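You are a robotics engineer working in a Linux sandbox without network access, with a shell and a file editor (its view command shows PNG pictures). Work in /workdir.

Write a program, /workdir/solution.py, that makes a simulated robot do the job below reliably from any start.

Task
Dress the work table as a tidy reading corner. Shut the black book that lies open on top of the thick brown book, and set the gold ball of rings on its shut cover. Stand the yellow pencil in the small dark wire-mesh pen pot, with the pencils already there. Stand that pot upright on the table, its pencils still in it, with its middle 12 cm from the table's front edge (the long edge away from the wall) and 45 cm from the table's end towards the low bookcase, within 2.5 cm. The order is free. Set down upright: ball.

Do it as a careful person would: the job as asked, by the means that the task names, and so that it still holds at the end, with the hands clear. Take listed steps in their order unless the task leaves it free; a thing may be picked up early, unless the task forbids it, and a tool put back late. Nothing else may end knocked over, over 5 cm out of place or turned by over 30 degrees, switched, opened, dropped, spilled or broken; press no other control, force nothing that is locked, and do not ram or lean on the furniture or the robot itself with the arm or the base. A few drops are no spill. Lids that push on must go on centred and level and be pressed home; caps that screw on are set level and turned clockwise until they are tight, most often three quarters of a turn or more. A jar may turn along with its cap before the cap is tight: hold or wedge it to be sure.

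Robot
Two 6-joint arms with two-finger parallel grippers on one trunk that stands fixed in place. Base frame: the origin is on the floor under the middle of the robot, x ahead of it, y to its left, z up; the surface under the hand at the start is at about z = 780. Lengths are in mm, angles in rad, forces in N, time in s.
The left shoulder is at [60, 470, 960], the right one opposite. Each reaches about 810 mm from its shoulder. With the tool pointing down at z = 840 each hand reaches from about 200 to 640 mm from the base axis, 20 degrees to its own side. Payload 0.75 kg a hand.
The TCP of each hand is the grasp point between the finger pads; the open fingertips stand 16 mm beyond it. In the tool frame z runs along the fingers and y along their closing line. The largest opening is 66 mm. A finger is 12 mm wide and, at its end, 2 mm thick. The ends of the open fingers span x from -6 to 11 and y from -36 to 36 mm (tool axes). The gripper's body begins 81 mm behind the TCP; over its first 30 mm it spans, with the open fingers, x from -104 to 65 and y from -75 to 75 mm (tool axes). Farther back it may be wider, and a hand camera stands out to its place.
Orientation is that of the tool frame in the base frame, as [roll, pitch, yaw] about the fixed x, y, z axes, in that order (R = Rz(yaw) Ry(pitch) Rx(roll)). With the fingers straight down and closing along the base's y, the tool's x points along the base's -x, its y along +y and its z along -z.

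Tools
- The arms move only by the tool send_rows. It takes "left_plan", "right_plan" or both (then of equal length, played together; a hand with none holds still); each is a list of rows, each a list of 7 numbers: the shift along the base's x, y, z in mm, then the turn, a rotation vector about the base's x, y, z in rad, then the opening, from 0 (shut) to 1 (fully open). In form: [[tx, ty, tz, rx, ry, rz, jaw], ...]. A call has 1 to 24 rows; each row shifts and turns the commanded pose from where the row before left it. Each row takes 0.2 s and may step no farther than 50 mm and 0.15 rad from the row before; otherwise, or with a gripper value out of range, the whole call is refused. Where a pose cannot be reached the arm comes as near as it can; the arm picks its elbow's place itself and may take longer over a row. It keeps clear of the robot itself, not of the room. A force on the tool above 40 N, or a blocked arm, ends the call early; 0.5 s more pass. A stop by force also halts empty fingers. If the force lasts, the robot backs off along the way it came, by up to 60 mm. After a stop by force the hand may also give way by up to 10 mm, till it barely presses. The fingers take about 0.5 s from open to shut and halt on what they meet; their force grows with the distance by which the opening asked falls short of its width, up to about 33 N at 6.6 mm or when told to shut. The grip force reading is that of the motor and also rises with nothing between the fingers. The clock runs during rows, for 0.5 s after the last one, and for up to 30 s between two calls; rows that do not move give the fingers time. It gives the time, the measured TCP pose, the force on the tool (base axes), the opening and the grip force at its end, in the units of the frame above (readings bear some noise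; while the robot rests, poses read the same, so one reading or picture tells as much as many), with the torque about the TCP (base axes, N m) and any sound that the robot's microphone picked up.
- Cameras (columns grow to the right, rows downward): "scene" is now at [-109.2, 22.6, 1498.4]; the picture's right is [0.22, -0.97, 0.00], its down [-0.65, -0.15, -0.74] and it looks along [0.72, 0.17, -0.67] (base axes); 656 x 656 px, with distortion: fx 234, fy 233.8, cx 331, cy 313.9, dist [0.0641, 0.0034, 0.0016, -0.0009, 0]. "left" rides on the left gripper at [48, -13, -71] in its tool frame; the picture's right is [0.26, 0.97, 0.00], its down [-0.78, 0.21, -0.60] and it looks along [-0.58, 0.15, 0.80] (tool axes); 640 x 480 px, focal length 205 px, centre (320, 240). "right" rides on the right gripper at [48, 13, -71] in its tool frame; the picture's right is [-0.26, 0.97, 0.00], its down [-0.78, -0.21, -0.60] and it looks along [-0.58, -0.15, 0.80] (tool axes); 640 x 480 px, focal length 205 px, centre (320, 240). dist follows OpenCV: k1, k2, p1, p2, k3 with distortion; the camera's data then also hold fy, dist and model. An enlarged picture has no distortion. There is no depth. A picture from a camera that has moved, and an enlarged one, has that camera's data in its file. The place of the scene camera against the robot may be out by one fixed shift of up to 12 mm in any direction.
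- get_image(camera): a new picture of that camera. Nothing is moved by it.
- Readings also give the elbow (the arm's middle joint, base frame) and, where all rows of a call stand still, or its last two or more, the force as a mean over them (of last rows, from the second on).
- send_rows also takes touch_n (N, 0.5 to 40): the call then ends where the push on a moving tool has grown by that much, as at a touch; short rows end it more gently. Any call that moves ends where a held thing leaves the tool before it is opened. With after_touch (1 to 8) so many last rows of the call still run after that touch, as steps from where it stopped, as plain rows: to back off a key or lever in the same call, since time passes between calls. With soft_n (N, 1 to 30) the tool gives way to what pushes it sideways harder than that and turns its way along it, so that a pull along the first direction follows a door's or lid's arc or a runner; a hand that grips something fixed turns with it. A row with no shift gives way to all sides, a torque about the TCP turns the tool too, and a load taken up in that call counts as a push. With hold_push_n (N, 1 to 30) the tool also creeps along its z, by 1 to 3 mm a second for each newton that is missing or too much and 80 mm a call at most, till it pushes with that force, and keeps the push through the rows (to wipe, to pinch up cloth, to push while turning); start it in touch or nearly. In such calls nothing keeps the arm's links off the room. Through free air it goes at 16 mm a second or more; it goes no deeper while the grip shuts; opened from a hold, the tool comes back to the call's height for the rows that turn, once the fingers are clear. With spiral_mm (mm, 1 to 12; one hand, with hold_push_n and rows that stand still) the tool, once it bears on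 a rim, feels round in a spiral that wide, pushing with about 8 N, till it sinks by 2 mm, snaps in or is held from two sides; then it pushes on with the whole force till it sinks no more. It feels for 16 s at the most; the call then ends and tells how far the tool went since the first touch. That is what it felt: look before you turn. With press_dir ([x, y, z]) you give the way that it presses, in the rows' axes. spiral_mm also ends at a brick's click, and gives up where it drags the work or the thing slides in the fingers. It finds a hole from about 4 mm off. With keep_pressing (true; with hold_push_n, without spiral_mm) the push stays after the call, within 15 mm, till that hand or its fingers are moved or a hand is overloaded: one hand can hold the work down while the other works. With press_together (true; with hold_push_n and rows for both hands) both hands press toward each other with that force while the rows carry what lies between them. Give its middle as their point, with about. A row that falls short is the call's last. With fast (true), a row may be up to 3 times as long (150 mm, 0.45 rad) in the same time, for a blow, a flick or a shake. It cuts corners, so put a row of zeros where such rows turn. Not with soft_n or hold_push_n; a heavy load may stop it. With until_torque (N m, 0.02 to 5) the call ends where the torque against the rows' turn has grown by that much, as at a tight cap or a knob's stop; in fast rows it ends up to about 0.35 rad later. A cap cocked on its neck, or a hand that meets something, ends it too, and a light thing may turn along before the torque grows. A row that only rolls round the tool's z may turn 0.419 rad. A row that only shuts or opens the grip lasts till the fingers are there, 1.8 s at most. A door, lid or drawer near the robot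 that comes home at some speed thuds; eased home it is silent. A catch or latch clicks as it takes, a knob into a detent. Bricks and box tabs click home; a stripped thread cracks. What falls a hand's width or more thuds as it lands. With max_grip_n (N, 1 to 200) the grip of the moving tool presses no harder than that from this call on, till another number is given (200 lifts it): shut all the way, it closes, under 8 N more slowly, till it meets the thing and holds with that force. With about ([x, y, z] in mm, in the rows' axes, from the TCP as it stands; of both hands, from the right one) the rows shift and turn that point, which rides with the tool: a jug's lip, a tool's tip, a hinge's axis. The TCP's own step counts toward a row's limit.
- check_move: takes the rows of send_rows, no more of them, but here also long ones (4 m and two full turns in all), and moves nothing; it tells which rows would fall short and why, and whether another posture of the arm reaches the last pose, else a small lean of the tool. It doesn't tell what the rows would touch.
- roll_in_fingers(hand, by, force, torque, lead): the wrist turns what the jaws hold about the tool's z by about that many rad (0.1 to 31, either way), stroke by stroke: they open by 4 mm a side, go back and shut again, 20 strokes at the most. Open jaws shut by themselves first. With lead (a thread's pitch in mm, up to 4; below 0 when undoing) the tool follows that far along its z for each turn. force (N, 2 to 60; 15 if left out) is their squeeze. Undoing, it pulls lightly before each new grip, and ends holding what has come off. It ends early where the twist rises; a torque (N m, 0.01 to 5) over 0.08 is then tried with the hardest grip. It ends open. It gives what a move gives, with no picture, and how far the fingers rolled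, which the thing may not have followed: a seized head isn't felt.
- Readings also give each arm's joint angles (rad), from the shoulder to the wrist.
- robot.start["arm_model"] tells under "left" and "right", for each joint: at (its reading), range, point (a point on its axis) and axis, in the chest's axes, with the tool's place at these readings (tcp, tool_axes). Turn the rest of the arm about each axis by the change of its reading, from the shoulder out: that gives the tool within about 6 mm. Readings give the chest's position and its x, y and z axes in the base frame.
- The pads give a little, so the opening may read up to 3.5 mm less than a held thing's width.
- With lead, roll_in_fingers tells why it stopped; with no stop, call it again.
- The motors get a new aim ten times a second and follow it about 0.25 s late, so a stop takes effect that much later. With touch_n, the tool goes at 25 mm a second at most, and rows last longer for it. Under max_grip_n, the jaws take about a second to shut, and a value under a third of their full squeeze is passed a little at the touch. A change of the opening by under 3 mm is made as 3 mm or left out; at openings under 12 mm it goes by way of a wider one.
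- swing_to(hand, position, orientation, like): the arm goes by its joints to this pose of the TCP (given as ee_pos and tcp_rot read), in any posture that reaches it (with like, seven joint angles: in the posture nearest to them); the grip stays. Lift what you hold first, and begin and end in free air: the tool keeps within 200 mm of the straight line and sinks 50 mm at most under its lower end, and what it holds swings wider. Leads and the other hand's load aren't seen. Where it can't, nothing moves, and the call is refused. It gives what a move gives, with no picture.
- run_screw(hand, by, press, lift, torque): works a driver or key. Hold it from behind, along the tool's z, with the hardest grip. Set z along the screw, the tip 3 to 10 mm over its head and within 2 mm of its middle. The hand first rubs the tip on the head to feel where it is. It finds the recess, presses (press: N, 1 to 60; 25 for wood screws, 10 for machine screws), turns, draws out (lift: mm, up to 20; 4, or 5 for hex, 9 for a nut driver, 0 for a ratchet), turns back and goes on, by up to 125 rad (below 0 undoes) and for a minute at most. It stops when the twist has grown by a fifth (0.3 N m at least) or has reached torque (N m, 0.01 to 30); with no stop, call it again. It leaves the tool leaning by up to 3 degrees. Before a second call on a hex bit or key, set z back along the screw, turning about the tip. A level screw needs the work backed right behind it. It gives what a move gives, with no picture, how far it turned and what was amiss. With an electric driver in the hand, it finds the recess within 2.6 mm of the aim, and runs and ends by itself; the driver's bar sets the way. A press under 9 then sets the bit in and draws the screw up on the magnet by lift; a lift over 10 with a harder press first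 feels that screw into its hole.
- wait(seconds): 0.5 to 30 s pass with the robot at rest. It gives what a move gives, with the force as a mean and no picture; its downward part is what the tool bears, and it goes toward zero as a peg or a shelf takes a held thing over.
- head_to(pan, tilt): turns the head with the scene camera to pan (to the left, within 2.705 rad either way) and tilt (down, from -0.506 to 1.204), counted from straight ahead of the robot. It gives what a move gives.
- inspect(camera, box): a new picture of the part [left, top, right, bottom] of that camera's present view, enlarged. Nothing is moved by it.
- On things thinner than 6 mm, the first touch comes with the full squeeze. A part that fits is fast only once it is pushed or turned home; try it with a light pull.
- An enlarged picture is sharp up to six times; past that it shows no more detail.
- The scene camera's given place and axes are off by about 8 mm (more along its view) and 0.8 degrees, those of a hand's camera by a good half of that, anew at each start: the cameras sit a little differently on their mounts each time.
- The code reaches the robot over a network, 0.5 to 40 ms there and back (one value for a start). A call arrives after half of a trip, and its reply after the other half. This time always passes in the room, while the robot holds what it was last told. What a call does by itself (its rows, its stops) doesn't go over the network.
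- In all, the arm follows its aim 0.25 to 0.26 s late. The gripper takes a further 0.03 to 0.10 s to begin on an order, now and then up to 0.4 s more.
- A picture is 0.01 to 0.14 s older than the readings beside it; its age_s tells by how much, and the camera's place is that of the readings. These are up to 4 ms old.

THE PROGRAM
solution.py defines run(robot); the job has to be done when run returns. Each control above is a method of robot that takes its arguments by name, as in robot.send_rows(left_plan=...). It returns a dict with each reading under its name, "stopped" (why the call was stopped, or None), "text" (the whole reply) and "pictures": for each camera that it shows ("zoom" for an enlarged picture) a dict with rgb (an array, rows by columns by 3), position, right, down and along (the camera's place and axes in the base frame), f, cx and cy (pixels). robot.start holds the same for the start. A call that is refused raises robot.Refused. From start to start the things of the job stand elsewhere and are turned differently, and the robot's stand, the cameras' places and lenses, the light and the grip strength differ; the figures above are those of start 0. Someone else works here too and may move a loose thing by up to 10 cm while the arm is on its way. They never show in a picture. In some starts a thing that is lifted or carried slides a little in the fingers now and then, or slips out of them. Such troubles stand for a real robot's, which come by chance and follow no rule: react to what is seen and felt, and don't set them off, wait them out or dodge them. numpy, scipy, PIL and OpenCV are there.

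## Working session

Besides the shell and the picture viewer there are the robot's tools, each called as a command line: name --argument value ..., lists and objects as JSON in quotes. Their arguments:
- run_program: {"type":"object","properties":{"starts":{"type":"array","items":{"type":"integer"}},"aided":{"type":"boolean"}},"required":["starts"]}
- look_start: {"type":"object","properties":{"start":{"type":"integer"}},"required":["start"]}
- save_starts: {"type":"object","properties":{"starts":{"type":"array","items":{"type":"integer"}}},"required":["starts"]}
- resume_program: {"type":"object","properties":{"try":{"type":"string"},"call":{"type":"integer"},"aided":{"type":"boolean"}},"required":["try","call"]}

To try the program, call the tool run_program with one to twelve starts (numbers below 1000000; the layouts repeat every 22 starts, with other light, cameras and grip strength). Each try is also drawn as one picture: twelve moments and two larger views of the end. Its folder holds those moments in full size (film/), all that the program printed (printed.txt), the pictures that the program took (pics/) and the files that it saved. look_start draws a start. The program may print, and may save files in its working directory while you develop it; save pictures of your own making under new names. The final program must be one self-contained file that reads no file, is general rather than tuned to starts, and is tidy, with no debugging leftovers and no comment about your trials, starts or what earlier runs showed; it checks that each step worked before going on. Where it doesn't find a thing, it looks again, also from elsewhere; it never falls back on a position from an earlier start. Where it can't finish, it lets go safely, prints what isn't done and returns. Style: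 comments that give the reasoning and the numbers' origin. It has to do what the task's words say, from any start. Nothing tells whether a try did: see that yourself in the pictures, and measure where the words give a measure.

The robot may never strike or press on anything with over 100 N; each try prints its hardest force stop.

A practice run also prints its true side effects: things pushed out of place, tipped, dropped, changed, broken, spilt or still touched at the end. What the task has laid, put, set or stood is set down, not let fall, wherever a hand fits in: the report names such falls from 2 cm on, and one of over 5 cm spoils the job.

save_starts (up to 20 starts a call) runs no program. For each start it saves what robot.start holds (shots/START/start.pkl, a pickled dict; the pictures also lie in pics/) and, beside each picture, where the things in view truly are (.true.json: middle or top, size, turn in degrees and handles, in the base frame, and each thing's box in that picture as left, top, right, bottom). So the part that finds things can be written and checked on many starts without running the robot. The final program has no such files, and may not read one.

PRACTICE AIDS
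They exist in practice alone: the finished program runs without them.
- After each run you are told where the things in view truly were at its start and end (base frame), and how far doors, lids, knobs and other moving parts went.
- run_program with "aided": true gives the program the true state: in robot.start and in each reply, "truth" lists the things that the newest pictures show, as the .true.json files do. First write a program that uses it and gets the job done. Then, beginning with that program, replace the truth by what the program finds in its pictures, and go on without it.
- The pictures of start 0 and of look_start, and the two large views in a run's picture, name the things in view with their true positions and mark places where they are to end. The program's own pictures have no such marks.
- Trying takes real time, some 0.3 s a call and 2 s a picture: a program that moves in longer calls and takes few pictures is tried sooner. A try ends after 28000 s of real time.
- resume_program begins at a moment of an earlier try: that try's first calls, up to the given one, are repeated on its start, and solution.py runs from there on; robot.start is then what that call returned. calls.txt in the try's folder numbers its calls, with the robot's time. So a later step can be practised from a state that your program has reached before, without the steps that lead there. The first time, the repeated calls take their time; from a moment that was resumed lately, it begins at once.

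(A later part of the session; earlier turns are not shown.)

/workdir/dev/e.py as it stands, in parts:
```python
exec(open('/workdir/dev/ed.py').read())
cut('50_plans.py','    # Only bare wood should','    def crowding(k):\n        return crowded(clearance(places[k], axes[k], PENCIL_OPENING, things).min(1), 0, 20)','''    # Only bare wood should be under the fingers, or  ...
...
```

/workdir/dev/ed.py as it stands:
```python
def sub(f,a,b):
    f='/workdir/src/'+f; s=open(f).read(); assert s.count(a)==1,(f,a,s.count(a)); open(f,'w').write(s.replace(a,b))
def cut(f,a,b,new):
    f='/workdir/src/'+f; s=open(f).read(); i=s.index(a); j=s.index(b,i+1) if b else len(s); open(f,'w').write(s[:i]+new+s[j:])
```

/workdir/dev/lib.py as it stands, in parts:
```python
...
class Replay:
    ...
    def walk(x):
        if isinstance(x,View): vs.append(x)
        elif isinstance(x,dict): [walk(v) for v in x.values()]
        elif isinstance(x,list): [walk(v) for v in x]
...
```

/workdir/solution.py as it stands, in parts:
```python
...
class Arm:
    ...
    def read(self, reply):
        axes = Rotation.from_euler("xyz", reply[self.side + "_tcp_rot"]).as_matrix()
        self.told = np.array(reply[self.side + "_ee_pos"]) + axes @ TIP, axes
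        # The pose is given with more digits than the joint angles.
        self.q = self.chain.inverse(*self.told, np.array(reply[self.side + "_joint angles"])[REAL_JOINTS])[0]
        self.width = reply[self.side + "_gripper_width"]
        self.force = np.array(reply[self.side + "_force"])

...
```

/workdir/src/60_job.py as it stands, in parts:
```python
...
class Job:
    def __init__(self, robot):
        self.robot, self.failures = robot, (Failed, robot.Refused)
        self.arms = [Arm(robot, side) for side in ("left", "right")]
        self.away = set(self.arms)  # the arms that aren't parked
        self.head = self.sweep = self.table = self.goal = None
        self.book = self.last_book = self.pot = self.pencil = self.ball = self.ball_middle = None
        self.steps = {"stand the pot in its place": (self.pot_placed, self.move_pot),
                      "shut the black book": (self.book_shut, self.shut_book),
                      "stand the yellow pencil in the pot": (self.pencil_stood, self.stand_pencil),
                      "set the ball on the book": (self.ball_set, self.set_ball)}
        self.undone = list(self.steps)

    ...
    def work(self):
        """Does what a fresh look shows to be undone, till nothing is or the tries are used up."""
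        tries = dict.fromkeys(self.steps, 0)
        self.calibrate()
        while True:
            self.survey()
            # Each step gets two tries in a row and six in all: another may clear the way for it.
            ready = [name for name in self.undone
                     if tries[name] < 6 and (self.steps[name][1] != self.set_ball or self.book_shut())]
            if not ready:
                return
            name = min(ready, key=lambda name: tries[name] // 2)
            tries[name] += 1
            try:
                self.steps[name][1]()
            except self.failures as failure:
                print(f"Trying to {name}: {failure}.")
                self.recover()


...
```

run_program --starts '[113,122,126]'

```text
start 113: the program ran to its end; ended at 471 s after 315 calls; force stops 0; side effects: none; picture: runs/028_start113/film.png
truly, at the start (base frame, mm): pencil middle [565.0, 171.0, 784.0], turned 30.0 degrees; pen pot middle [530.0, 50.0, 829.0], turned -90.0 degrees; cover of marsh and meadowsweet middle [611.0, -151.0, 834.0], turned to 185.0 degrees (shut 0.0, open 185.0); ring ball ornament middle [316.0, -203.0, 828.0], turned -52.0 degrees; book middle [478.0, -146.0, 825.0], turned 88.0 degrees; inner swivel ring middle [316.0, -203.0, 828.0], turned to -0.0 degrees (shut 0.0, open 360.0); middle swivel ring middle [316.0, -203.0, 828.0], turned to -0.0 degrees (shut 0.0, open 360.0); outer swivel ring middle [316.0, -203.0, 828.0], turned to -0.0 degrees (shut 0.0, open 360.0); pages of marsh and meadowsweet middle [480.0, -146.0, 833.0], turned to -0.0 degrees (shut 0.0, open 180.0); cover of the far side of the moor middle [474.0, -150.0, 819.0], turned to -0.0 degrees (shut 0.0, open 185.0); pages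 of the far side of the moor middle [468.0, -150.0, 809.0], turned to -0.0 degrees (shut 0.0, open 180.0); book middle [470.0, -150.0, 790.0], turned -90.0 degrees; pencil middle [520.0, 34.0, 857.0], turned -91.0 degrees; pencil middle [533.0, 33.0, 856.0], turned -99.0 degrees; loan card middle [530.0, -360.0, 781.0], turned -96.0 degrees
truly, at the end (base frame, mm): pencil middle [314.0, 132.0, 856.0], turned 93.0 degrees; pen pot middle [323.0, 148.0, 829.0], turned -94.0 degrees; cover of marsh and meadowsweet middle [475.0, -143.0, 837.0], turned to -0.0 degrees (shut 0.0, open 185.0); ring ball ornament middle [477.0, -139.0, 887.0], turned -119.0 degrees; book middle [478.0, -143.0, 825.0], turned 89.0 degrees; work table top top [616.0, -100.0, 780.0], turned -90.0 degrees; spray bottle trigger middle [543.0, -759.0, 1005.0], turned to -0.0 degrees (shut 0.0, open 20.0); sponge middle [520.0, -575.0, 796.0]; spray bottle middle [530.0, -725.0, 915.0], turned 110.0 degrees; loan card middle [530.0, -360.0, 781.0], turned -96.0 degrees; rubber stamp middle [605.0, -465.0, 819.0], turned -78.0 degrees; pencil middle [341.0, 134.0, 859.0], turned -82.0 degrees; pencil middle [331.0, 133.0, 856.0], turned -75.0 degrees
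truly, parts that move: cover of marsh and meadowsweet turns from 0 (shut) to 185 (open) degrees: 185 at the start, -0 to 185 on the way, -0 at the end; inner swivel ring turns from 0 (shut) to 360 (open) degrees: -0 at the start, -0 to -0 on the way, 0 at the end; middle swivel ring turns from 0 (shut) to 360 (open) degrees: -0 at the start, -0 to -0 on the way, 0 at the end; outer swivel ring turns from 0 (shut) to 360 (open) degrees: -0 at the start, -0 to -0 on the way, 0 at the end; pages of marsh and meadowsweet turns from 0 (shut) to 180 (open) degrees: -0 at the start, -0 to -0 on the way, -0 at the end; cover of the far side of the moor turns from 0 (shut) to 185 (open) degrees: -0 at the start, -0 to -0 on the way, -0 at the end; pages of the far side of the moor turns from 0 (shut) to 180 (open) degrees: -0 at the start, -0 to -0 on the way, -0 at the end; embosser lever turns from 0 (shut) to 34 (open) degrees: -0 at the start, -0 to -0 on the way, -0 at the end
TEST DROP move_pot 14 [487.7 110.4 874. ]
Trying to stand the pot in its place: stopped: the held thing left the tool.
TEST DROP stand_pencil 18 [507.6 161.2 911.9]
Trying to stand the yellow pencil in the pot: stopped: the held thing left the tool.
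TEST DROP set_ball 12 [ 317.2 -192.4  916.4]
Trying to set the ball on the book: stopped: the held thing left the tool.
The reading corner is dressed.

start 122: the program ran to its end; ended at 641 s after 410 calls; force stops 0; side effects: none; picture: runs/028_start122/film.png
truly, at the start (base frame, mm): pencil middle [548.0, 130.0, 784.0], turned -90.0 degrees; pen pot middle [530.0, 0.0, 829.0], turned -90.0 degrees; cover of marsh and meadowsweet middle [346.0, -199.0, 834.0], turned to 185.0 degrees (shut 0.0, open 185.0); ring ball ornament middle [317.0, -394.0, 829.0], turned -48.0 degrees; book middle [479.0, -200.0, 825.0], turned -91.0 degrees; work table top top [616.0, -150.0, 780.0], turned -90.0 degrees; pencil middle [520.0, -16.0, 857.0], turned -91.0 degrees; pages of marsh and meadowsweet middle [477.0, -200.0, 833.0], turned to -0.0 degrees (shut 0.0, open 180.0); pencil middle [533.0, -17.0, 856.0], turned -99.0 degrees; cover of the far side of the moor middle [474.0, -200.0, 819.0], turned to -0.0 degrees (shut 0.0, open 185.0); pages of the far side of the moor middle [468.0, -200.0, 809.0], turned to -0.0 degrees (shut 0.0, open 180.0); outer swivel ring middle [317.0, -394.0, 829.0], turned to -0.0 degrees (shut 0.0, open 360.0); inner swivel ring middle [317.0, -394.0, 829.0], turned to -0.0 degrees (shut 0.0, open 360.0); middle swivel ring middle [317.0, -394.0, 829.0], turned to 0.0 degrees (shut 0.0, open 360.0); book middle [470.0, -200.0, 790.0], turned -90.0 degrees
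truly, at the end (base frame, mm): pencil middle [316.0, 87.0, 858.0], turned 102.0 degrees; pen pot middle [322.0, 99.0, 829.0], turned -73.0 degrees; cover of marsh and meadowsweet middle [508.0, -236.0, 837.0], turned to -0.0 degrees (shut 0.0, open 185.0); ring ball ornament middle [502.0, -234.0, 887.0], turned -32.0 degrees; book middle [504.0, -235.0, 825.0], turned -93.0 degrees; work table top top [616.0, -150.0, 780.0], turned -90.0 degrees; sponge middle [520.0, -625.0, 796.0]; outer swivel ring middle [502.0, -234.0, 887.0], turned to -0.0 degrees (shut 0.0, open 360.0); inner swivel ring middle [502.0, -234.0, 887.0], turned to -0.0 degrees (shut 0.0, open 360.0); middle swivel ring middle [502.0, -234.0, 887.0], turned to -0.0 degrees (shut 0.0, open 360.0); loan card middle [530.0, -410.0, 781.0], turned -96.0 degrees; spray bottle middle [530.0, -775.0, 915.0], turned 110.0 degrees; rubber stamp middle [605.0, -515.0, 819.0], turned -78.0 degrees; pages of marsh and meadowsweet middle [502.0, -235.0, 833.0], turned to -0.0 degrees (shut 0.0, open 180.0)
truly, parts that move: cover of marsh and meadowsweet turns from 0 (shut) to 185 (open) degrees: 185 at the start, -0 to 185 on the way, -0 at the end; pages of marsh and meadowsweet turns from 0 (shut) to 180 (open) degrees: -0 at the start, -0 to -0 on the way, -0 at the end; cover of the far side of the moor turns from 0 (shut) to 185 (open) degrees: -0 at the start, -0 to -0 on the way, -0 at the end; pages of the far side of the moor turns from 0 (shut) to 180 (open) degrees: -0 at the start, -0 to -0 on the way, -0 at the end; outer swivel ring turns from 0 (shut) to 360 (open) degrees: -0 at the start, -0 to -0 on the way, -0 at the end; inner swivel ring turns from 0 (shut) to 360 (open) degrees: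 -0 at the start, -0 to -0 on the way, -0 at the end; middle swivel ring turns from 0 (shut) to 360 (open) degrees: 0 at the start, 0 to 0 on the way, -0 at the end; lamp shade turns from 0 (shut) to 55 (open) degrees: -0 at the start, -0 to -0 on the way, -0 at the end
TEST DROP move_pot 19 [427.9  98.3 875. ]
Trying to stand the pot in its place: stopped: the held thing left the tool.
Trying to stand the pot in its place: the pot is no longer where it was.
TEST DROP stand_pencil 8 [530.  187.8 810.8]
Trying to stand the yellow pencil in the pot: stopped: the held thing left the tool.
Trying to stand the yellow pencil in the pot: the left arm can't reach [ 507.  -18. 1074.].
TEST DROP set_ball 9 [ 335.3 -400.6  895.1]
Trying to set the ball on the book: stopped: the held thing left the tool.
The reading corner is dressed.

start 126: the program ran to its end; ended at 514 s after 334 calls; force stops 0; side effects: none; picture: runs/028_start126/film.png
truly, at the start (base frame, mm): pencil middle [597.0, 190.0, 785.0], turned 71.0 degrees; pen pot middle [580.0, 50.0, 829.0], turned -90.0 degrees; cover of marsh and meadowsweet middle [400.0, -151.0, 859.0], turned to 163.3 degrees (shut 0.0, open 185.0); ring ball ornament middle [332.0, -92.0, 828.0], turned -65.0 degrees; book middle [529.0, -151.0, 825.0], turned -90.0 degrees; work table top top [666.0, -100.0, 780.0], turned -90.0 degrees; outer swivel ring middle [332.0, -92.0, 828.0], turned to -0.0 degrees (shut 0.0, open 360.0); middle swivel ring middle [332.0, -92.0, 828.0], turned to -0.0 degrees (shut 0.0, open 360.0); inner swivel ring middle [332.0, -92.0, 828.0], turned to -0.0 degrees (shut 0.0, open 360.0); pages of marsh and meadowsweet middle [527.0, -151.0, 833.0], turned to -0.0 degrees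 (shut 0.0, open 180.0); cover of the far side of the moor middle [524.0, -150.0, 819.0], turned to -0.0 degrees (shut 0.0, open 185.0); pages of the far side of the moor middle [518.0, -150.0, 809.0], turned to -0.0 degrees (shut 0.0, open 180.0); book middle [520.0, -150.0, 790.0], turned -90.0 degrees; pencil middle [570.0, 34.0, 857.0], turned -91.0 degrees; pencil middle [583.0, 33.0, 856.0], turned -99.0 degrees; loan card middle [580.0, -360.0, 781.0], turned -96.0 degrees
truly, at the end (base frame, mm): pencil middle [365.0, 165.0, 858.0], turned 84.0 degrees; pen pot middle [377.0, 147.0, 829.0], turned -92.0 degrees; cover of marsh and meadowsweet middle [535.0, -147.0, 837.0], turned to -0.0 degrees (shut 0.0, open 185.0); ring ball ornament middle [531.0, -145.0, 887.0], turned -133.0 degrees; book middle [531.0, -147.0, 825.0], turned -91.0 degrees; work table top top [666.0, -100.0, 780.0], turned -90.0 degrees; spray bottle trigger middle [593.0, -759.0, 1005.0], turned to -0.0 degrees (shut 0.0, open 20.0); pencil middle [390.0, 162.0, 857.0], turned 16.0 degrees; sponge middle [570.0, -575.0, 796.0]; spray bottle middle [580.0, -725.0, 915.0], turned 110.0 degrees
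truly, parts that move: cover of marsh and meadowsweet turns from 0 (shut) to 185 (open) degrees: 163.3 at the start, -0 to 163.3 on the way, -0 at the end; outer swivel ring turns from 0 (shut) to 360 (open) degrees: -0 at the start, -0 to -0 on the way, -0 at the end; middle swivel ring turns from 0 (shut) to 360 (open) degrees: -0 at the start, -0 to -0 on the way, -0 at the end; inner swivel ring turns from 0 (shut) to 360 (open) degrees: -0 at the start, -0 to -0 on the way, -0 at the end; pages of marsh and meadowsweet turns from 0 (shut) to 180 (open) degrees: -0 at the start, -0 to -0 on the way, -0 at the end; cover of the far side of the moor turns from 0 (shut) to 185 (open) degrees: -0 at the start, -0 to -0 on the way, -0 at the end; pages of the far side of the moor turns from 0 (shut) to 180 (open) degrees: -0 at the start, -0 to -0 on the way, -0 at the end; spray bottle trigger turns from 0 (shut) to 20 (open) degrees: -0 at the start, -0 to -0 on the way, -0 at the end
TEST DROP move_pot 18 [559.  120.4 877.5]
Trying to stand the pot in its place: stopped: the held thing left the tool.
TEST DROP stand_pencil 31 [624.9 232.5 785.8]
Trying to stand the yellow pencil in the pot: stopped: the held thing left the tool.
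TEST DROP set_ball 5 [369.6 -85.2 878.4]
Trying to set the ball on the book: stopped: the held thing left the tool.
The reading corner is dressed.
```

```bash
cd /workdir && grep -v -E "standing_pencil|pot_near" runs/028_start122/dev.txt | cut -c1-150 | head -64
```

```text
51 survey pot [207.3 -93.3] pencil [530.7 148.1 784. ] book [ 406.6 -185.7] [361.  184.8] ball [ 313.  -380.   828.5]
51 plan_pot left [1.31, -0.4, -1.0, 0.0] 1.1
60 go_to 19
64 settle short [ 11.2   4.1 -12.9]
66 grip 3.5
68 DROP move_pot
78 touch_down [ 3.4 -2.2  8.1] 1.7
91 survey pot [ 217.9 -103. ] pencil [530.8 144.7 784. ] book [ 406.6 -185.7] [361.  184.8] ball [ 313.  -380.   828.5]
91 plan_pot right [2.09, -0.6, -1.0, 0.0] 1.8
100 go_to 13
119 survey pot [ 208.6 -104.8] pencil [530.8 145.6 784. ] book [ 406.6 -185.8] [361.  184.8] ball [ 313.  -380.   828.5]
119 plan_cover left [1.0, 1.0, 50.0, 0.8, 0.2, 0.6] 5.3
127 go_to 6
150 survey pot [ 208.6 -104.8] pencil [530.8 147.9 784. ] book [ 432.6 -215.8] [358.1   0. ] ball [ 313.  -380.   828.5]
150 plan_pencil left [1.0, 128.0, 0.55, -0.0] 2.1
157 go_to 6
158 refit_pencil [ 0.7 -2.   0. ] 0.70
162 touch_down [ 0.2 -1.2  0.5] 0.3
165 touch_down [ 1.8 -1.5  1.1] 0.8
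166 grip 6.1
166 plan_standing left [-2.88, 4.0] 1.5
167 DROP stand_pencil
182 survey pot [ 208.6 -104.8] pencil [529.2 146.4 784. ] book [ 432.6 -215.8] [358.1   0. ] ball [ 313.  -380.   828.5]
182 plan_pencil left [1.0, 128.0, 0.85, -0.0] 3.2
189 go_to 5
190 refit_pencil [ 0.6 -2.5  0. ] 0.64
198 touch_down [1.2 1.4 0.5] 0.7
201 touch_down [0.7 1.5 0.5] 0.3
202 grip 6.1
202 plan_standing left [-2.62, 4.0] 2.3
208 touch_down [ 0.  -1.1 -0.4] 0.6
219 survey pot [ 208.6 -104.8] pencil [530.2 146.2 784. ] book [ 432.6 -215.8] [358.1   0. ] ball [ 313.  -380.   828.5]
225 find_ball 2 [ 313.  -379.3  829. ] tilt 37.8 share 0.82
225 plan_ball right [1.0, 4.71, 0.0, 1.0, -1.2] 2.9
232 go_to 6
233 refit_ball [-2.6 -1.8 -3. ] [ 0.1 -0.1 -0.1]
236 refit_ball [-0.1  0.1  1. ] [-0.1 -0.1  0. ]
238 grip 9.0
239 DROP set_ball
253 survey pot [ 208.6 -104.8] pencil [530.4 147.9 784. ] book [ 432.6 -215.8] [358.1   0. ] ball [ 313.  -378.   828.5]
259 find_ball 2 [ 313.1 -377.6  829.1] tilt 38.8 share 0.83
259 plan_ball right [1.0, 4.71, 0.6, 1.0, 0.4] 3.5
266 go_to 4
267 refit_ball [-3.5 -1.9 -0.4] [-0.1  0.1 -0.1]
274 refit_ball [0.1 0.2 0. ] [-0.  -0.   0.1]
278 grip 9.0
287 refit_ball [ 0.9  1.1 -0.8] [-0.6 -0.2 -0. ]
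291 refit_ball [ 0.1  0.2 -0.3] [ 0.  -0.1  0.2]
295 touch_down [ 2.8  1.7 -1. ] 0.9
313 find_ball 2 [ 494.5 -220.2  877.3] tilt 157.7 share 0.48
313 find_ball 2 [ 497.9 -214.9  884.5] tilt 148.9 share 0.48
317 find_ball 3 [ 493.8 -218.6  887.4] tilt 149.7 share 0.47
317 find_ball 3 [ 493.9 -217.9  887.2] tilt 0.2 share 0.75
317 survey pot [ 208.6 -104.8] pencil [530.3 147.8 784. ] book [ 428.6 -213.8] [355.9   0. ] ball [ 491.  -219.   887.5]
317 plan_pot right [2.36, -0.6, 1.0, 0.0] 1.7
324 go_to 12
330 grip 5.1
340 touch_down [-1.   2.2 -0.5] 1.0
358 find_ball 2 [ 486.8 -216.4  891.2] tilt 149.0 share 0.53
358 find_ball 2 [ 494.5 -218.9  886.8] tilt 0.3 share 0.76
358 survey pot [-0.1  1.5] pencil [530.4 143.6 784. ] book [ 428.6 -213.8] [355.9   0. ] ball [ 491.  -219.   887.5]
358 plan_pencil left [1.0, 128.0, 0.55, -0.0] 3.0
365 go_to 4
366 refit_pencil [ 0.6 -0.5  0. ] 0.71
```

```bash
cd /workdir && python - <<'E'
exec(open('/workdir/dev/ed.py').read())
sub('60_job.py','''            # Each step gets two tries in a row and six in all: another may clear the way for it.
''','''            # Each step gets three tries in a row and six in all: another may clear the way for it.
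''')
sub('60_job.py','tries[name] // 2','tries[name] // 3')
sub('60_job.py','''        self.steps = {"stand the pot''','''        # The pot goes first, since it may stand in the way of the hand that shuts the book.
        self.steps = {"stand the pot''')
E
./mk; python - <<'E'
import ast,re,collections
src=open('/workdir/solution.py').read(); t=ast.parse(src)
words=collections.Counter(re.findall(r'[A-Za-z_]\w*',src))
for n in ast.walk(t):
    if isinstance(n,(ast.FunctionDef,ast.ClassDef)) and words[n.name]<2: print('unused',n.name)
    if isinstance(n,ast.Name) and isinstance(n.ctx,ast.Store) and words[n.id]<2: print('unused',n.id)
    if isinstance(n,ast.Attribute) and isinstance(n.ctx,ast.Store) and words[n.attr]<2: print('unused attr',n.attr)
    if isinstance(n,ast.FunctionDef):
        used={x.id for x in ast.walk(n) if isinstance(x,ast.Name) and isinstance(x.ctx,ast.Load)}
        for x in {x.id for x in ast.walk(n) if isinstance(x,ast.Name) and isinstance(x.ctx,ast.Store)}|{a.arg for a in n.args.args}:
            if x not in used and x not in('_','self'): print('local',n.name,x)
print(max(map(len,src.splitlines())), re.findall(r'.*(?:open\(|pickle|truth|imwrite|TEST|debug).*',src), re.findall(r'.*print\(.*',src))
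E
cp solution.py dev/final_candidate.py
```

```text
ok 2053 lines
unused run
unused attr force
118 [] ['                print(f"Trying to {name}: {failure}.")', '        print(f"Giving up: {failure}.")', '    print("Not done: " + "; ".join(job.undone) + "." if job.undone else "The reading corner is dressed.")']
```

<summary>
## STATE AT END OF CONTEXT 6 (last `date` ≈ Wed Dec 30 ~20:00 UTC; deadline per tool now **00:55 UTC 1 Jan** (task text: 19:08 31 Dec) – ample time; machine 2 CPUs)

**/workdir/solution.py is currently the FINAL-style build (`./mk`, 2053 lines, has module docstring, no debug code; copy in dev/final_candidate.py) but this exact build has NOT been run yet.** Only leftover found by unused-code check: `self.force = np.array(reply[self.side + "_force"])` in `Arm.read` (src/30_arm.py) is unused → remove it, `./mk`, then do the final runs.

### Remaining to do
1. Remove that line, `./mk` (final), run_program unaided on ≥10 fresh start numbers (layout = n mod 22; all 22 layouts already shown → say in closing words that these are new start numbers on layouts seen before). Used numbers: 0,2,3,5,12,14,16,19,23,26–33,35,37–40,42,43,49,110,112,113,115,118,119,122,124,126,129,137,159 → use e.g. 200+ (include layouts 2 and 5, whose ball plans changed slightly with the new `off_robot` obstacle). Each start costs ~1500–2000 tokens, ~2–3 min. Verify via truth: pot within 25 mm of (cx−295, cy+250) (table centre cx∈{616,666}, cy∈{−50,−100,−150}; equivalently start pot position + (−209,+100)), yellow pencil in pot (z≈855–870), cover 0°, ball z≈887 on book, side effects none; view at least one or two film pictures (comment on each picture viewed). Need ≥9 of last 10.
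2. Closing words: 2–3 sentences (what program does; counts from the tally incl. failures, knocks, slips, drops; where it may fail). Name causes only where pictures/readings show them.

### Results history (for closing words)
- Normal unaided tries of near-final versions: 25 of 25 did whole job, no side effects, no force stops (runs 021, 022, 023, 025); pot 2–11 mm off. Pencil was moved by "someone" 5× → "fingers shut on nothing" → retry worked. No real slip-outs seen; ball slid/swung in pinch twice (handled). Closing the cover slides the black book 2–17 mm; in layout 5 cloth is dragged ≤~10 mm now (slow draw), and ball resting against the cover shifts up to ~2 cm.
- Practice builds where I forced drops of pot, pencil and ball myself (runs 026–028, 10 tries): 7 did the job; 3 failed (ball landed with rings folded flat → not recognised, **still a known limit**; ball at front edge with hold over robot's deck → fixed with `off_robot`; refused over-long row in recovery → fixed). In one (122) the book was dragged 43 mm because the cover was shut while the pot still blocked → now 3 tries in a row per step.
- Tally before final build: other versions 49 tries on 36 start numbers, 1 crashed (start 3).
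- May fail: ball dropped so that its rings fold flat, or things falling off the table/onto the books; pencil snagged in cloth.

```bash
cd /workdir && grep -n "self.force\|\.force\b" src/*.py; cat mk; wc -l solution.py
```

```text
src/30_arm.py:105:        self.force = np.array(reply[self.side + "_force"])
#!/bin/sh
cd /workdir; if [ -n "$1" ]; then cat src/*.py dev/log.py dev/$1.py > solution.py; else cat src/*.py > solution.py; fi; python dev/check.py
2053 solution.py
```

```bash
cd /workdir && sed -i '105d' src/30_arm.py && ./mk && sed -n 1,400p solution.py
```

```text
ok 2052 lines
"""Dresses the work table as a reading corner.

The head camera maps the table's wood grain, and each hand finds its true pose by matching its own
pictures against that map. Four steps follow, each chosen after a fresh look at all the things:

- the pen pot is pinched by its wall and set in its place;
- the open fingers, used as a fork, carry the black book's cover over;
- the yellow pencil is picked up and stood in the pot;
- the ball is pinched by one of its rings and stood upright on the shut cover.

A step that the next look doesn't show as done is tried again, from another side where there is one.
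"""

from contextlib import suppress

import cv2
import numpy as np
from scipy.optimize import least_squares
from scipy.spatial import cKDTree
from scipy.spatial.transform import Rotation

# Lengths are in mm and angles in rad unless a name or comment says degrees.
TABLE_Z = 780.0
UP = np.array([0.0, 0.0, 1.0])
TOOL_DOWN = np.diag([-1.0, 1.0, -1.0])  # fingers down, closing along y


class Failed(Exception):
    """A step did not work; the text says how."""


# ---------------------------------------------------------------- geometry

def turn(vector):
    return Rotation.from_rotvec(np.reshape(vector, (-1, 3))).as_matrix().reshape(*np.shape(vector), 3)


def turn_vector(matrix):
    return Rotation.from_matrix(matrix.reshape(-1, 3, 3)).as_rotvec().reshape(matrix.shape[:-1])


def yaw(angle):
    return turn(np.multiply.outer(angle, UP))


def norm(v):
    return np.linalg.norm(v, axis=-1)


def unit(v):
    v = np.asarray(v, float)
    return v / np.maximum(norm(v), 1e-9)[..., None]


def heading(angle):
    return np.stack([np.cos(angle), np.sin(angle), 0 * angle], -1)


def azimuth(v):
    return np.arctan2(v[..., 1], v[..., 0])


def tool_frame(along, closing):
    """Tool axes with the fingers along `along`, closing as nearly along `closing` as can be."""
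    z = unit(along)
    x = unit(np.cross(closing, z))
    return np.stack(np.broadcast_arrays(x, np.cross(z, x), z), -1)


def shortest_turn(a, b):
    """The rotation that takes one unit vector to another."""
    return turn(unit(np.cross(a, b)) * np.arccos(np.clip(a @ b, -1, 1)))


def spun(matrices, vectors):
    return (matrices @ vectors[..., None])[..., 0]


def frames_round(lines):
    """For each unit vector, three axes (as rows) of which it is the third."""
    first = unit(np.cross(lines, [0.3, 0.5, 0.81]))
    return np.stack([first, np.cross(lines, first), lines], -2)


def between(a, b, share):
    """The pose (place, axes) that lies `share` of the way from pose a to pose b."""
    return a[0] + share * (b[0] - a[0]), turn(share * turn_vector(b[1] @ a[1].T)) @ a[1]


def apart(a, b):
    """The distance between two poses; a rad counts as 250 mm."""
    return max(norm(b[0] - a[0]), 250 * norm(turn_vector(b[1] @ a[1].T)))


def subdivided(poses, step):
    """The same path, with poses put in so that none is over `step` apart from the next."""
    path = list(poses[:1])
    for a, b in zip(poses, poses[1:]):
        count = int(apart(a, b) / step) + 1
        path += [between(a, b, (k + 1) / count) for k in range(count)]
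    return path


def lattice(*axes):
    return np.stack(np.meshgrid(*axes, indexing="ij"), -1).reshape(-1, len(axes))


def box_distance(points, origin, axes, low, high):
    """The distance from a box that spans `low` to `high` along the axes (rows); negative inside."""
    local = (points - origin) @ np.transpose(axes)
    beyond = np.maximum(np.subtract(low, local), local - high)
    return norm(np.maximum(beyond, 0)) + np.minimum(beyond.max(-1), 0)


def line_distance(points, a, b):
    share = np.clip((points - a) @ (b - a) / ((b - a) @ (b - a)), 0, 1)
    return norm(points - a - share[..., None] * (b - a))


# ---------------------------------------------------------------- pictures

class View:
    """A picture without distortion, and the pose of the camera that took it."""

    def __init__(self, picture):
        self.rgb = picture["rgb"]
        self.place = np.array(picture["position"], float)
        axes = np.column_stack([picture["right"], picture["down"], picture["along"]])
        self.axes = Rotation.from_matrix(axes).as_matrix()
        self.f = picture["f"]
        self.centre = np.array([picture["cx"], picture["cy"]])
        self.free = np.ones(self.rgb.shape[:2], np.float32)
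        self.wood = None  # the tones that the table has to this camera

    def hide(self, corners):
        """Marks what a convex body with these corners covers as not in sight."""
        cv2.fillConvexPoly(self.free, cv2.convexHull(self.project(corners).astype(np.int32)), 0)

    def project(self, points):
        local = (points - self.place) @ self.axes
        return local[..., :2] / np.maximum(local[..., 2:], 1.0) * self.f + self.centre

    def rays(self, pixels):
        flat = (pixels - self.centre) / self.f
        return np.concatenate([flat, np.ones_like(flat[..., :1])], -1) @ self.axes.T

    def on_plane(self, pixels, height=TABLE_Z):
        rays = self.rays(pixels)
        return self.place + rays * (height - self.place[2]) / rays[..., 2:]

    def shows(self, pixels):
        return sample(self.free, pixels) > 0.99

    def across(self, points, directions):
        """Pixels of points on lines, and the unit normals of those lines in the picture."""
        pixels = self.project(points)
        along = unit(self.project(points + 0.1 * directions) - pixels)
        return pixels, np.stack([-along[..., 1], along[..., 0]], -1)


def sample(image, pixels):
    """Values of a float image at sub-pixel places of any array shape; zero outside."""
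    flat = pixels.reshape(-1, 2).astype(np.float32)
    count = len(flat)
    # remap wants a two-dimensional list of places with sides under 32768.
    flat = np.concatenate([flat, np.zeros((1024 - count % 1024, 2), np.float32)])
    values = cv2.remap(image, flat.reshape(-1, 1024, 2), None, cv2.INTER_LINEAR)
    return values.reshape(-1, *image.shape[2:])[:count].reshape(pixels.shape[:-1] + image.shape[2:])


def blur(image, sigma):
    return cv2.GaussianBlur(image.astype(np.float32), (0, 0), sigma)


def disc(radius):
    return cv2.getStructuringElement(cv2.MORPH_ELLIPSE, (2 * radius + 1, 2 * radius + 1))


def tones(rgb, sigma=1.0):
    """Log red/green, log green/blue and log green: a colour cast or the exposure only shifts them."""
    logs = np.log(blur(rgb, sigma) + 4)
    return np.stack([logs[..., 0] - logs[..., 1], logs[..., 1] - logs[..., 2], logs[..., 1]], -1)


def edge_field(rgb, sigma):
    """Colour edges as vectors of doubled angle, so that it doesn't matter which side is darker."""
    logs = blur(np.log(rgb.astype(np.float32) + 8), sigma)
    gx, gy = cv2.Sobel(logs, -1, 1, 0) / 8, cv2.Sobel(logs, -1, 0, 1) / 8
    xx, xy, yy = (gx * gx).sum(-1), (gx * gy).sum(-1), (gy * gy).sum(-1)
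    return np.stack([xx - yy, 2 * xy], -1) / np.sqrt(xx + yy + 1e-4)[..., None]


def edge_strength(field, pixels, normals):
    """How strong an edge with these normals is at these pixels; negative for one that crosses."""
    value = sample(field, pixels)
    nx, ny = normals[..., 0], normals[..., 1]
    return value[..., 0] * (nx * nx - ny * ny) + value[..., 1] * 2 * nx * ny


def snap(strength, pixels, normals, reach):
    """Slides each pixel along its normal to the best `strength` within reach, near ones preferred."""
    steps = np.linspace(-reach, reach, 33)
    values = strength(pixels[:, None] + steps[:, None] * normals[:, None], normals[:, None])
    best = (values * (1 - 0.3 * (steps / reach) ** 2)).argmax(1)
    return pixels + steps[best, None] * normals, values[np.arange(len(best)), best]


def rise(image):
    """A strength for snap(): how much the image grows along the normal."""
    return lambda pixels, normals: sample(image, pixels + normals) - sample(image, pixels - normals)


def outline_points(segments, count):
    """Points spread over the middle of each (from, to) segment, and the segments' directions."""
    segments = np.asarray(segments, float)
    spans = segments[:, 1] - segments[:, 0]
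    shares = np.linspace(0.1, 0.9, count)[:, None]
    points = segments[:, None, 0] + shares * spans[:, None]
    return points.reshape(-1, 3), np.repeat(unit(spans), count, axis=0)


def ring(radius, count):
    """Points on a level circle round the origin, and its directions there."""
    angles = np.linspace(0, 2 * np.pi, count, endpoint=False)
    out = np.column_stack([np.cos(angles), np.sin(angles), 0 * angles])
    return radius * out, np.cross(UP, out)


def climb(score, x, steps, halvings=4):
    """Pattern search for the highest score; `score` takes a list of parameter sets."""
    moves = lattice(*[(0, -1, 1)] * len(x)) * np.asarray(steps, float)
    for _ in range(halvings + 1):
        for _ in range(8):
            values = score(x + moves)
            x = x + moves[values.argmax()]
            if values.argmax() == 0:
                break
        moves = moves / 2
    return x, values.max()


def fit_edges(views, model, x, spread, reaches):
    """Fits a model's edges to those in the views. model(x, view) gives points on its edges, their
    directions and which are in sight; spread is how far x may be off, and the reaches (mm) how
    far edges are sought in each round. Gives x and the share of the points that found an edge."""
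    fields = [edge_field(view.rgb, 1.2) for view in views]
    first, spread = np.array(x, float), np.asarray(spread, float)
    for reach in reaches:
        found, wanted = [], 0
        for view, field in zip(views, fields):
            points, directions, clear = model(x, view)
            pixels, normals = view.across(points, directions)
            scale = view.f / np.median((points - view.place) @ view.axes[:, 2])
            edges, strength = snap(lambda p, n: edge_strength(field, p, n), pixels, normals, reach * scale)
            clear = clear & view.shows(pixels)
            found.append((edges, normals / scale, clear & (strength > 0.012)))
            wanted += clear.sum()

        def misfit(u):
            parts = [((view.project(model(first + u * spread, view, sight=False)[0]) - edges) * normals).sum(1)[good]
                     for view, (edges, normals, good) in zip(views, found)]
            return np.concatenate([np.concatenate(parts) / (0.2 * reach), u])

        fit = least_squares(misfit, (x - first) / spread, loss="cauchy", max_nfev=12)
        x = first + fit.x * spread
    return x, np.sum(abs(fit.fun[:-len(x)]) < 2) / max(wanted, 1)


# ---------------------------------------------------------------- the table as a map

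# The arms read their pose several degrees wrong, so the table's wood grain is the reference:
# the head camera maps it, and each picture of a hand camera is matched against that map.
# A map has one pixel per mm, rows along x and columns along y, over all that the arms reach.
MAP_CORNER = np.array([140.0, -800.0])
MAP_SHAPE = (760, 1550)
MAP_XY = lattice(np.arange(MAP_SHAPE[0]), np.arange(MAP_SHAPE[1])).reshape(*MAP_SHAPE, 2) + MAP_CORNER
MAP_XY = MAP_XY.astype(np.float32)
MAP_PIVOT = np.array([450.0, -50.0, TABLE_Z])  # stays put when the map is corrected


def map_points(cells, height=TABLE_Z):
    cells = np.asarray(cells, float)
    return np.concatenate([cells + MAP_CORNER, np.full_like(cells[..., :1], height)], -1)


def map_pixels(points):
    return (np.asarray(points)[..., :2] - MAP_CORNER)[..., ::-1]


def flatten(view, height=TABLE_Z, coarsest=3.5):
    """A picture as a map of the level plane at `height`, and where it has detail (mm a pixel)."""
    offset = map_points([0, 0], height) - view.place
    to_camera = view.axes.T @ np.column_stack([[0, 1, 0], [1, 0, 0], offset])
    lens = np.array([[view.f, 0, view.centre[0]], [0, view.f, view.centre[1]], [0, 0, 1]])

    def warp(image):
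        return cv2.warpPerspective(image, lens @ to_camera, MAP_SHAPE[::-1],
                                   flags=cv2.INTER_LINEAR | cv2.WARP_INVERSE_MAP)

    depth = (MAP_XY - MAP_CORNER.astype(np.float32)) @ to_camera[2, 1::-1] + to_camera[2, 2]
    # One pixel covers depth^3 / (f^2 * height of the camera) square mm of the plane.
    deepest = ((coarsest * view.f) ** 2 * max(view.place[2] - height, 1.0)) ** (1 / 3)
    seen = warp(np.full(view.rgb.shape[:2], 255, np.uint8)) == 255
    return warp(view.rgb), seen & (depth > 20) & (depth < deepest)


def mosaic(views, height=TABLE_Z):
    rgb, seen = np.zeros(MAP_SHAPE + (3,), np.uint8), np.zeros(MAP_SHAPE, bool)
    for view in views:
        part, inside = flatten(view, height)
        rgb[inside] = part[inside]
        seen |= inside
    return rgb, seen


def wood_tone(view):
    """The tones of bare wood to a camera, from a picture taken high over the table: the commonest
    warm colour of its front part. From near by, the book's cream cover would outnumber the wood."""
    pixels = view.project(lattice(np.arange(280, 620, 10), np.arange(-700, 500, 10), [TABLE_Z]))
    tone = sample(tones(view.rgb, 1.5), pixels[view.shows(pixels)])
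    warm = (tone[:, 0] + tone[:, 1] > 0.15) & (tone[:, 1] < 0.45) & (tone[:, 2] > 4.3)
    if warm.sum() < 100:
        raise Failed("the table is not in view")
    return np.median(tone[warm], axis=0)


def like_wood(tone, wood):
    """The grain, glints and soft shadows stay within these shifts of tone; the things don't."""
    return np.all((tone - wood > [-0.11, -0.075, -0.7]) & (tone - wood < [0.11, 0.15, 0.6]), axis=-1)


def off_wood(view, sigma=1.0):
    """The tones of a picture less those of the wood in it, which takes out light and colour cast."""
    tone = tones(view.rgb, sigma)
    bare = like_wood(tone, view.wood)
    return tone - (np.median(tone[bare], axis=0) if bare.mean() > 0.05 else view.wood)


def grain(views):
    """A map of the wood's fine pattern at even contrast, zero elsewhere, and where the wood is."""
    rgb, seen = mosaic(views)
    wood = seen & like_wood(tones(rgb, 1.5), views[0].wood)
    wood = cv2.morphologyEx(wood.astype(np.uint8), cv2.MORPH_CLOSE, disc(2))
    wood = cv2.erode(wood, disc(2)).astype(np.float32)

    def smooth(image, sigma):
        return blur(image * wood, sigma) / (blur(wood, sigma) + 1e-4)

    light = np.log(rgb.astype(np.float32).mean(-1) + 4)
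    fine = smooth(light, 1.1) - smooth(light, 4)
    return np.clip(fine / np.sqrt(smooth(fine * fine, 8) + 1e-5), -2.5, 2.5) * wood, wood


def peak_offset(left, middle, right):
    return 0.5 * (left - right) / min(left - 2 * middle + right, -1e-9)


class GrainMap:
    PATCH = 22  # half the side of a patch: enough streaks to be unique

    def __init__(self, views):
        self.grain, self.wood = grain(views)

    def match(self, view, reach):
        """Pixels of a hand camera's view and the table points they show, sought within reach."""
        pattern, wood = grain([view])
        half = self.PATCH
        side = (2 * half + 1,) * 2
        usable = cv2.blur(wood, side) > 0.7
        usable &= cv2.blur(self.wood, side) > (0.1 if reach > 20 else 0.6)
        # Some 400 patches spread evenly over what is usable.
        step = int(max(9, np.sqrt(usable.sum() / 400)))
        cells = np.argwhere(usable[half:-half:step, half:-half:step]) * step + half
        pairs = []
        for i, j in cells:
            patch = pattern[i - half:i + half + 1, j - half:j + half + 1]
            top, left = max(i - half - reach, 0), max(j - half - reach, 0)
            window = self.grain[top:i + half + reach + 1, left:j + half + reach + 1]
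            score = cv2.matchTemplate(window, patch, cv2.TM_CCORR) / ((patch ** 2).sum() + 1e-6)
            a, b = np.unravel_index(score.argmax(), score.shape)
            # True matches score 0.6 and more once the pose is nearly right; chance gives 0.3.
            if score[a, b] > (0.25 if reach > 5 else 0.4) and 0 < a < len(score) - 1 and 0 < b < score.shape[1] - 1:
                pairs.append([i, j, top + half + a + peak_offset(*score[a - 1:a + 2, b]),
                              left + half + b + peak_offset(*score[a, b - 1:b + 2])])
        if len(pairs) < 16:
            raise Failed("too little wood grain in view")
        pairs = np.array(pairs)
        _, agree = cv2.findHomography(pairs[:, :2], pairs[:, 2:], cv2.RANSAC,
                                      3.0 if reach > 20 else 1.5, maxIters=5000)
        if agree is None or agree.sum() < 16:
            raise Failed("the wood grain in view doesn't match the map")
        pairs = pairs[agree.ravel() > 0]
        return view.project(map_points(pairs[:, :2])), map_points(pairs[:, 2:])


class Head:
    """The head camera. It keeps one pose, so that one correction of that pose holds throughout."""

    def __init__(self, robot):
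        self.robot = robot
```

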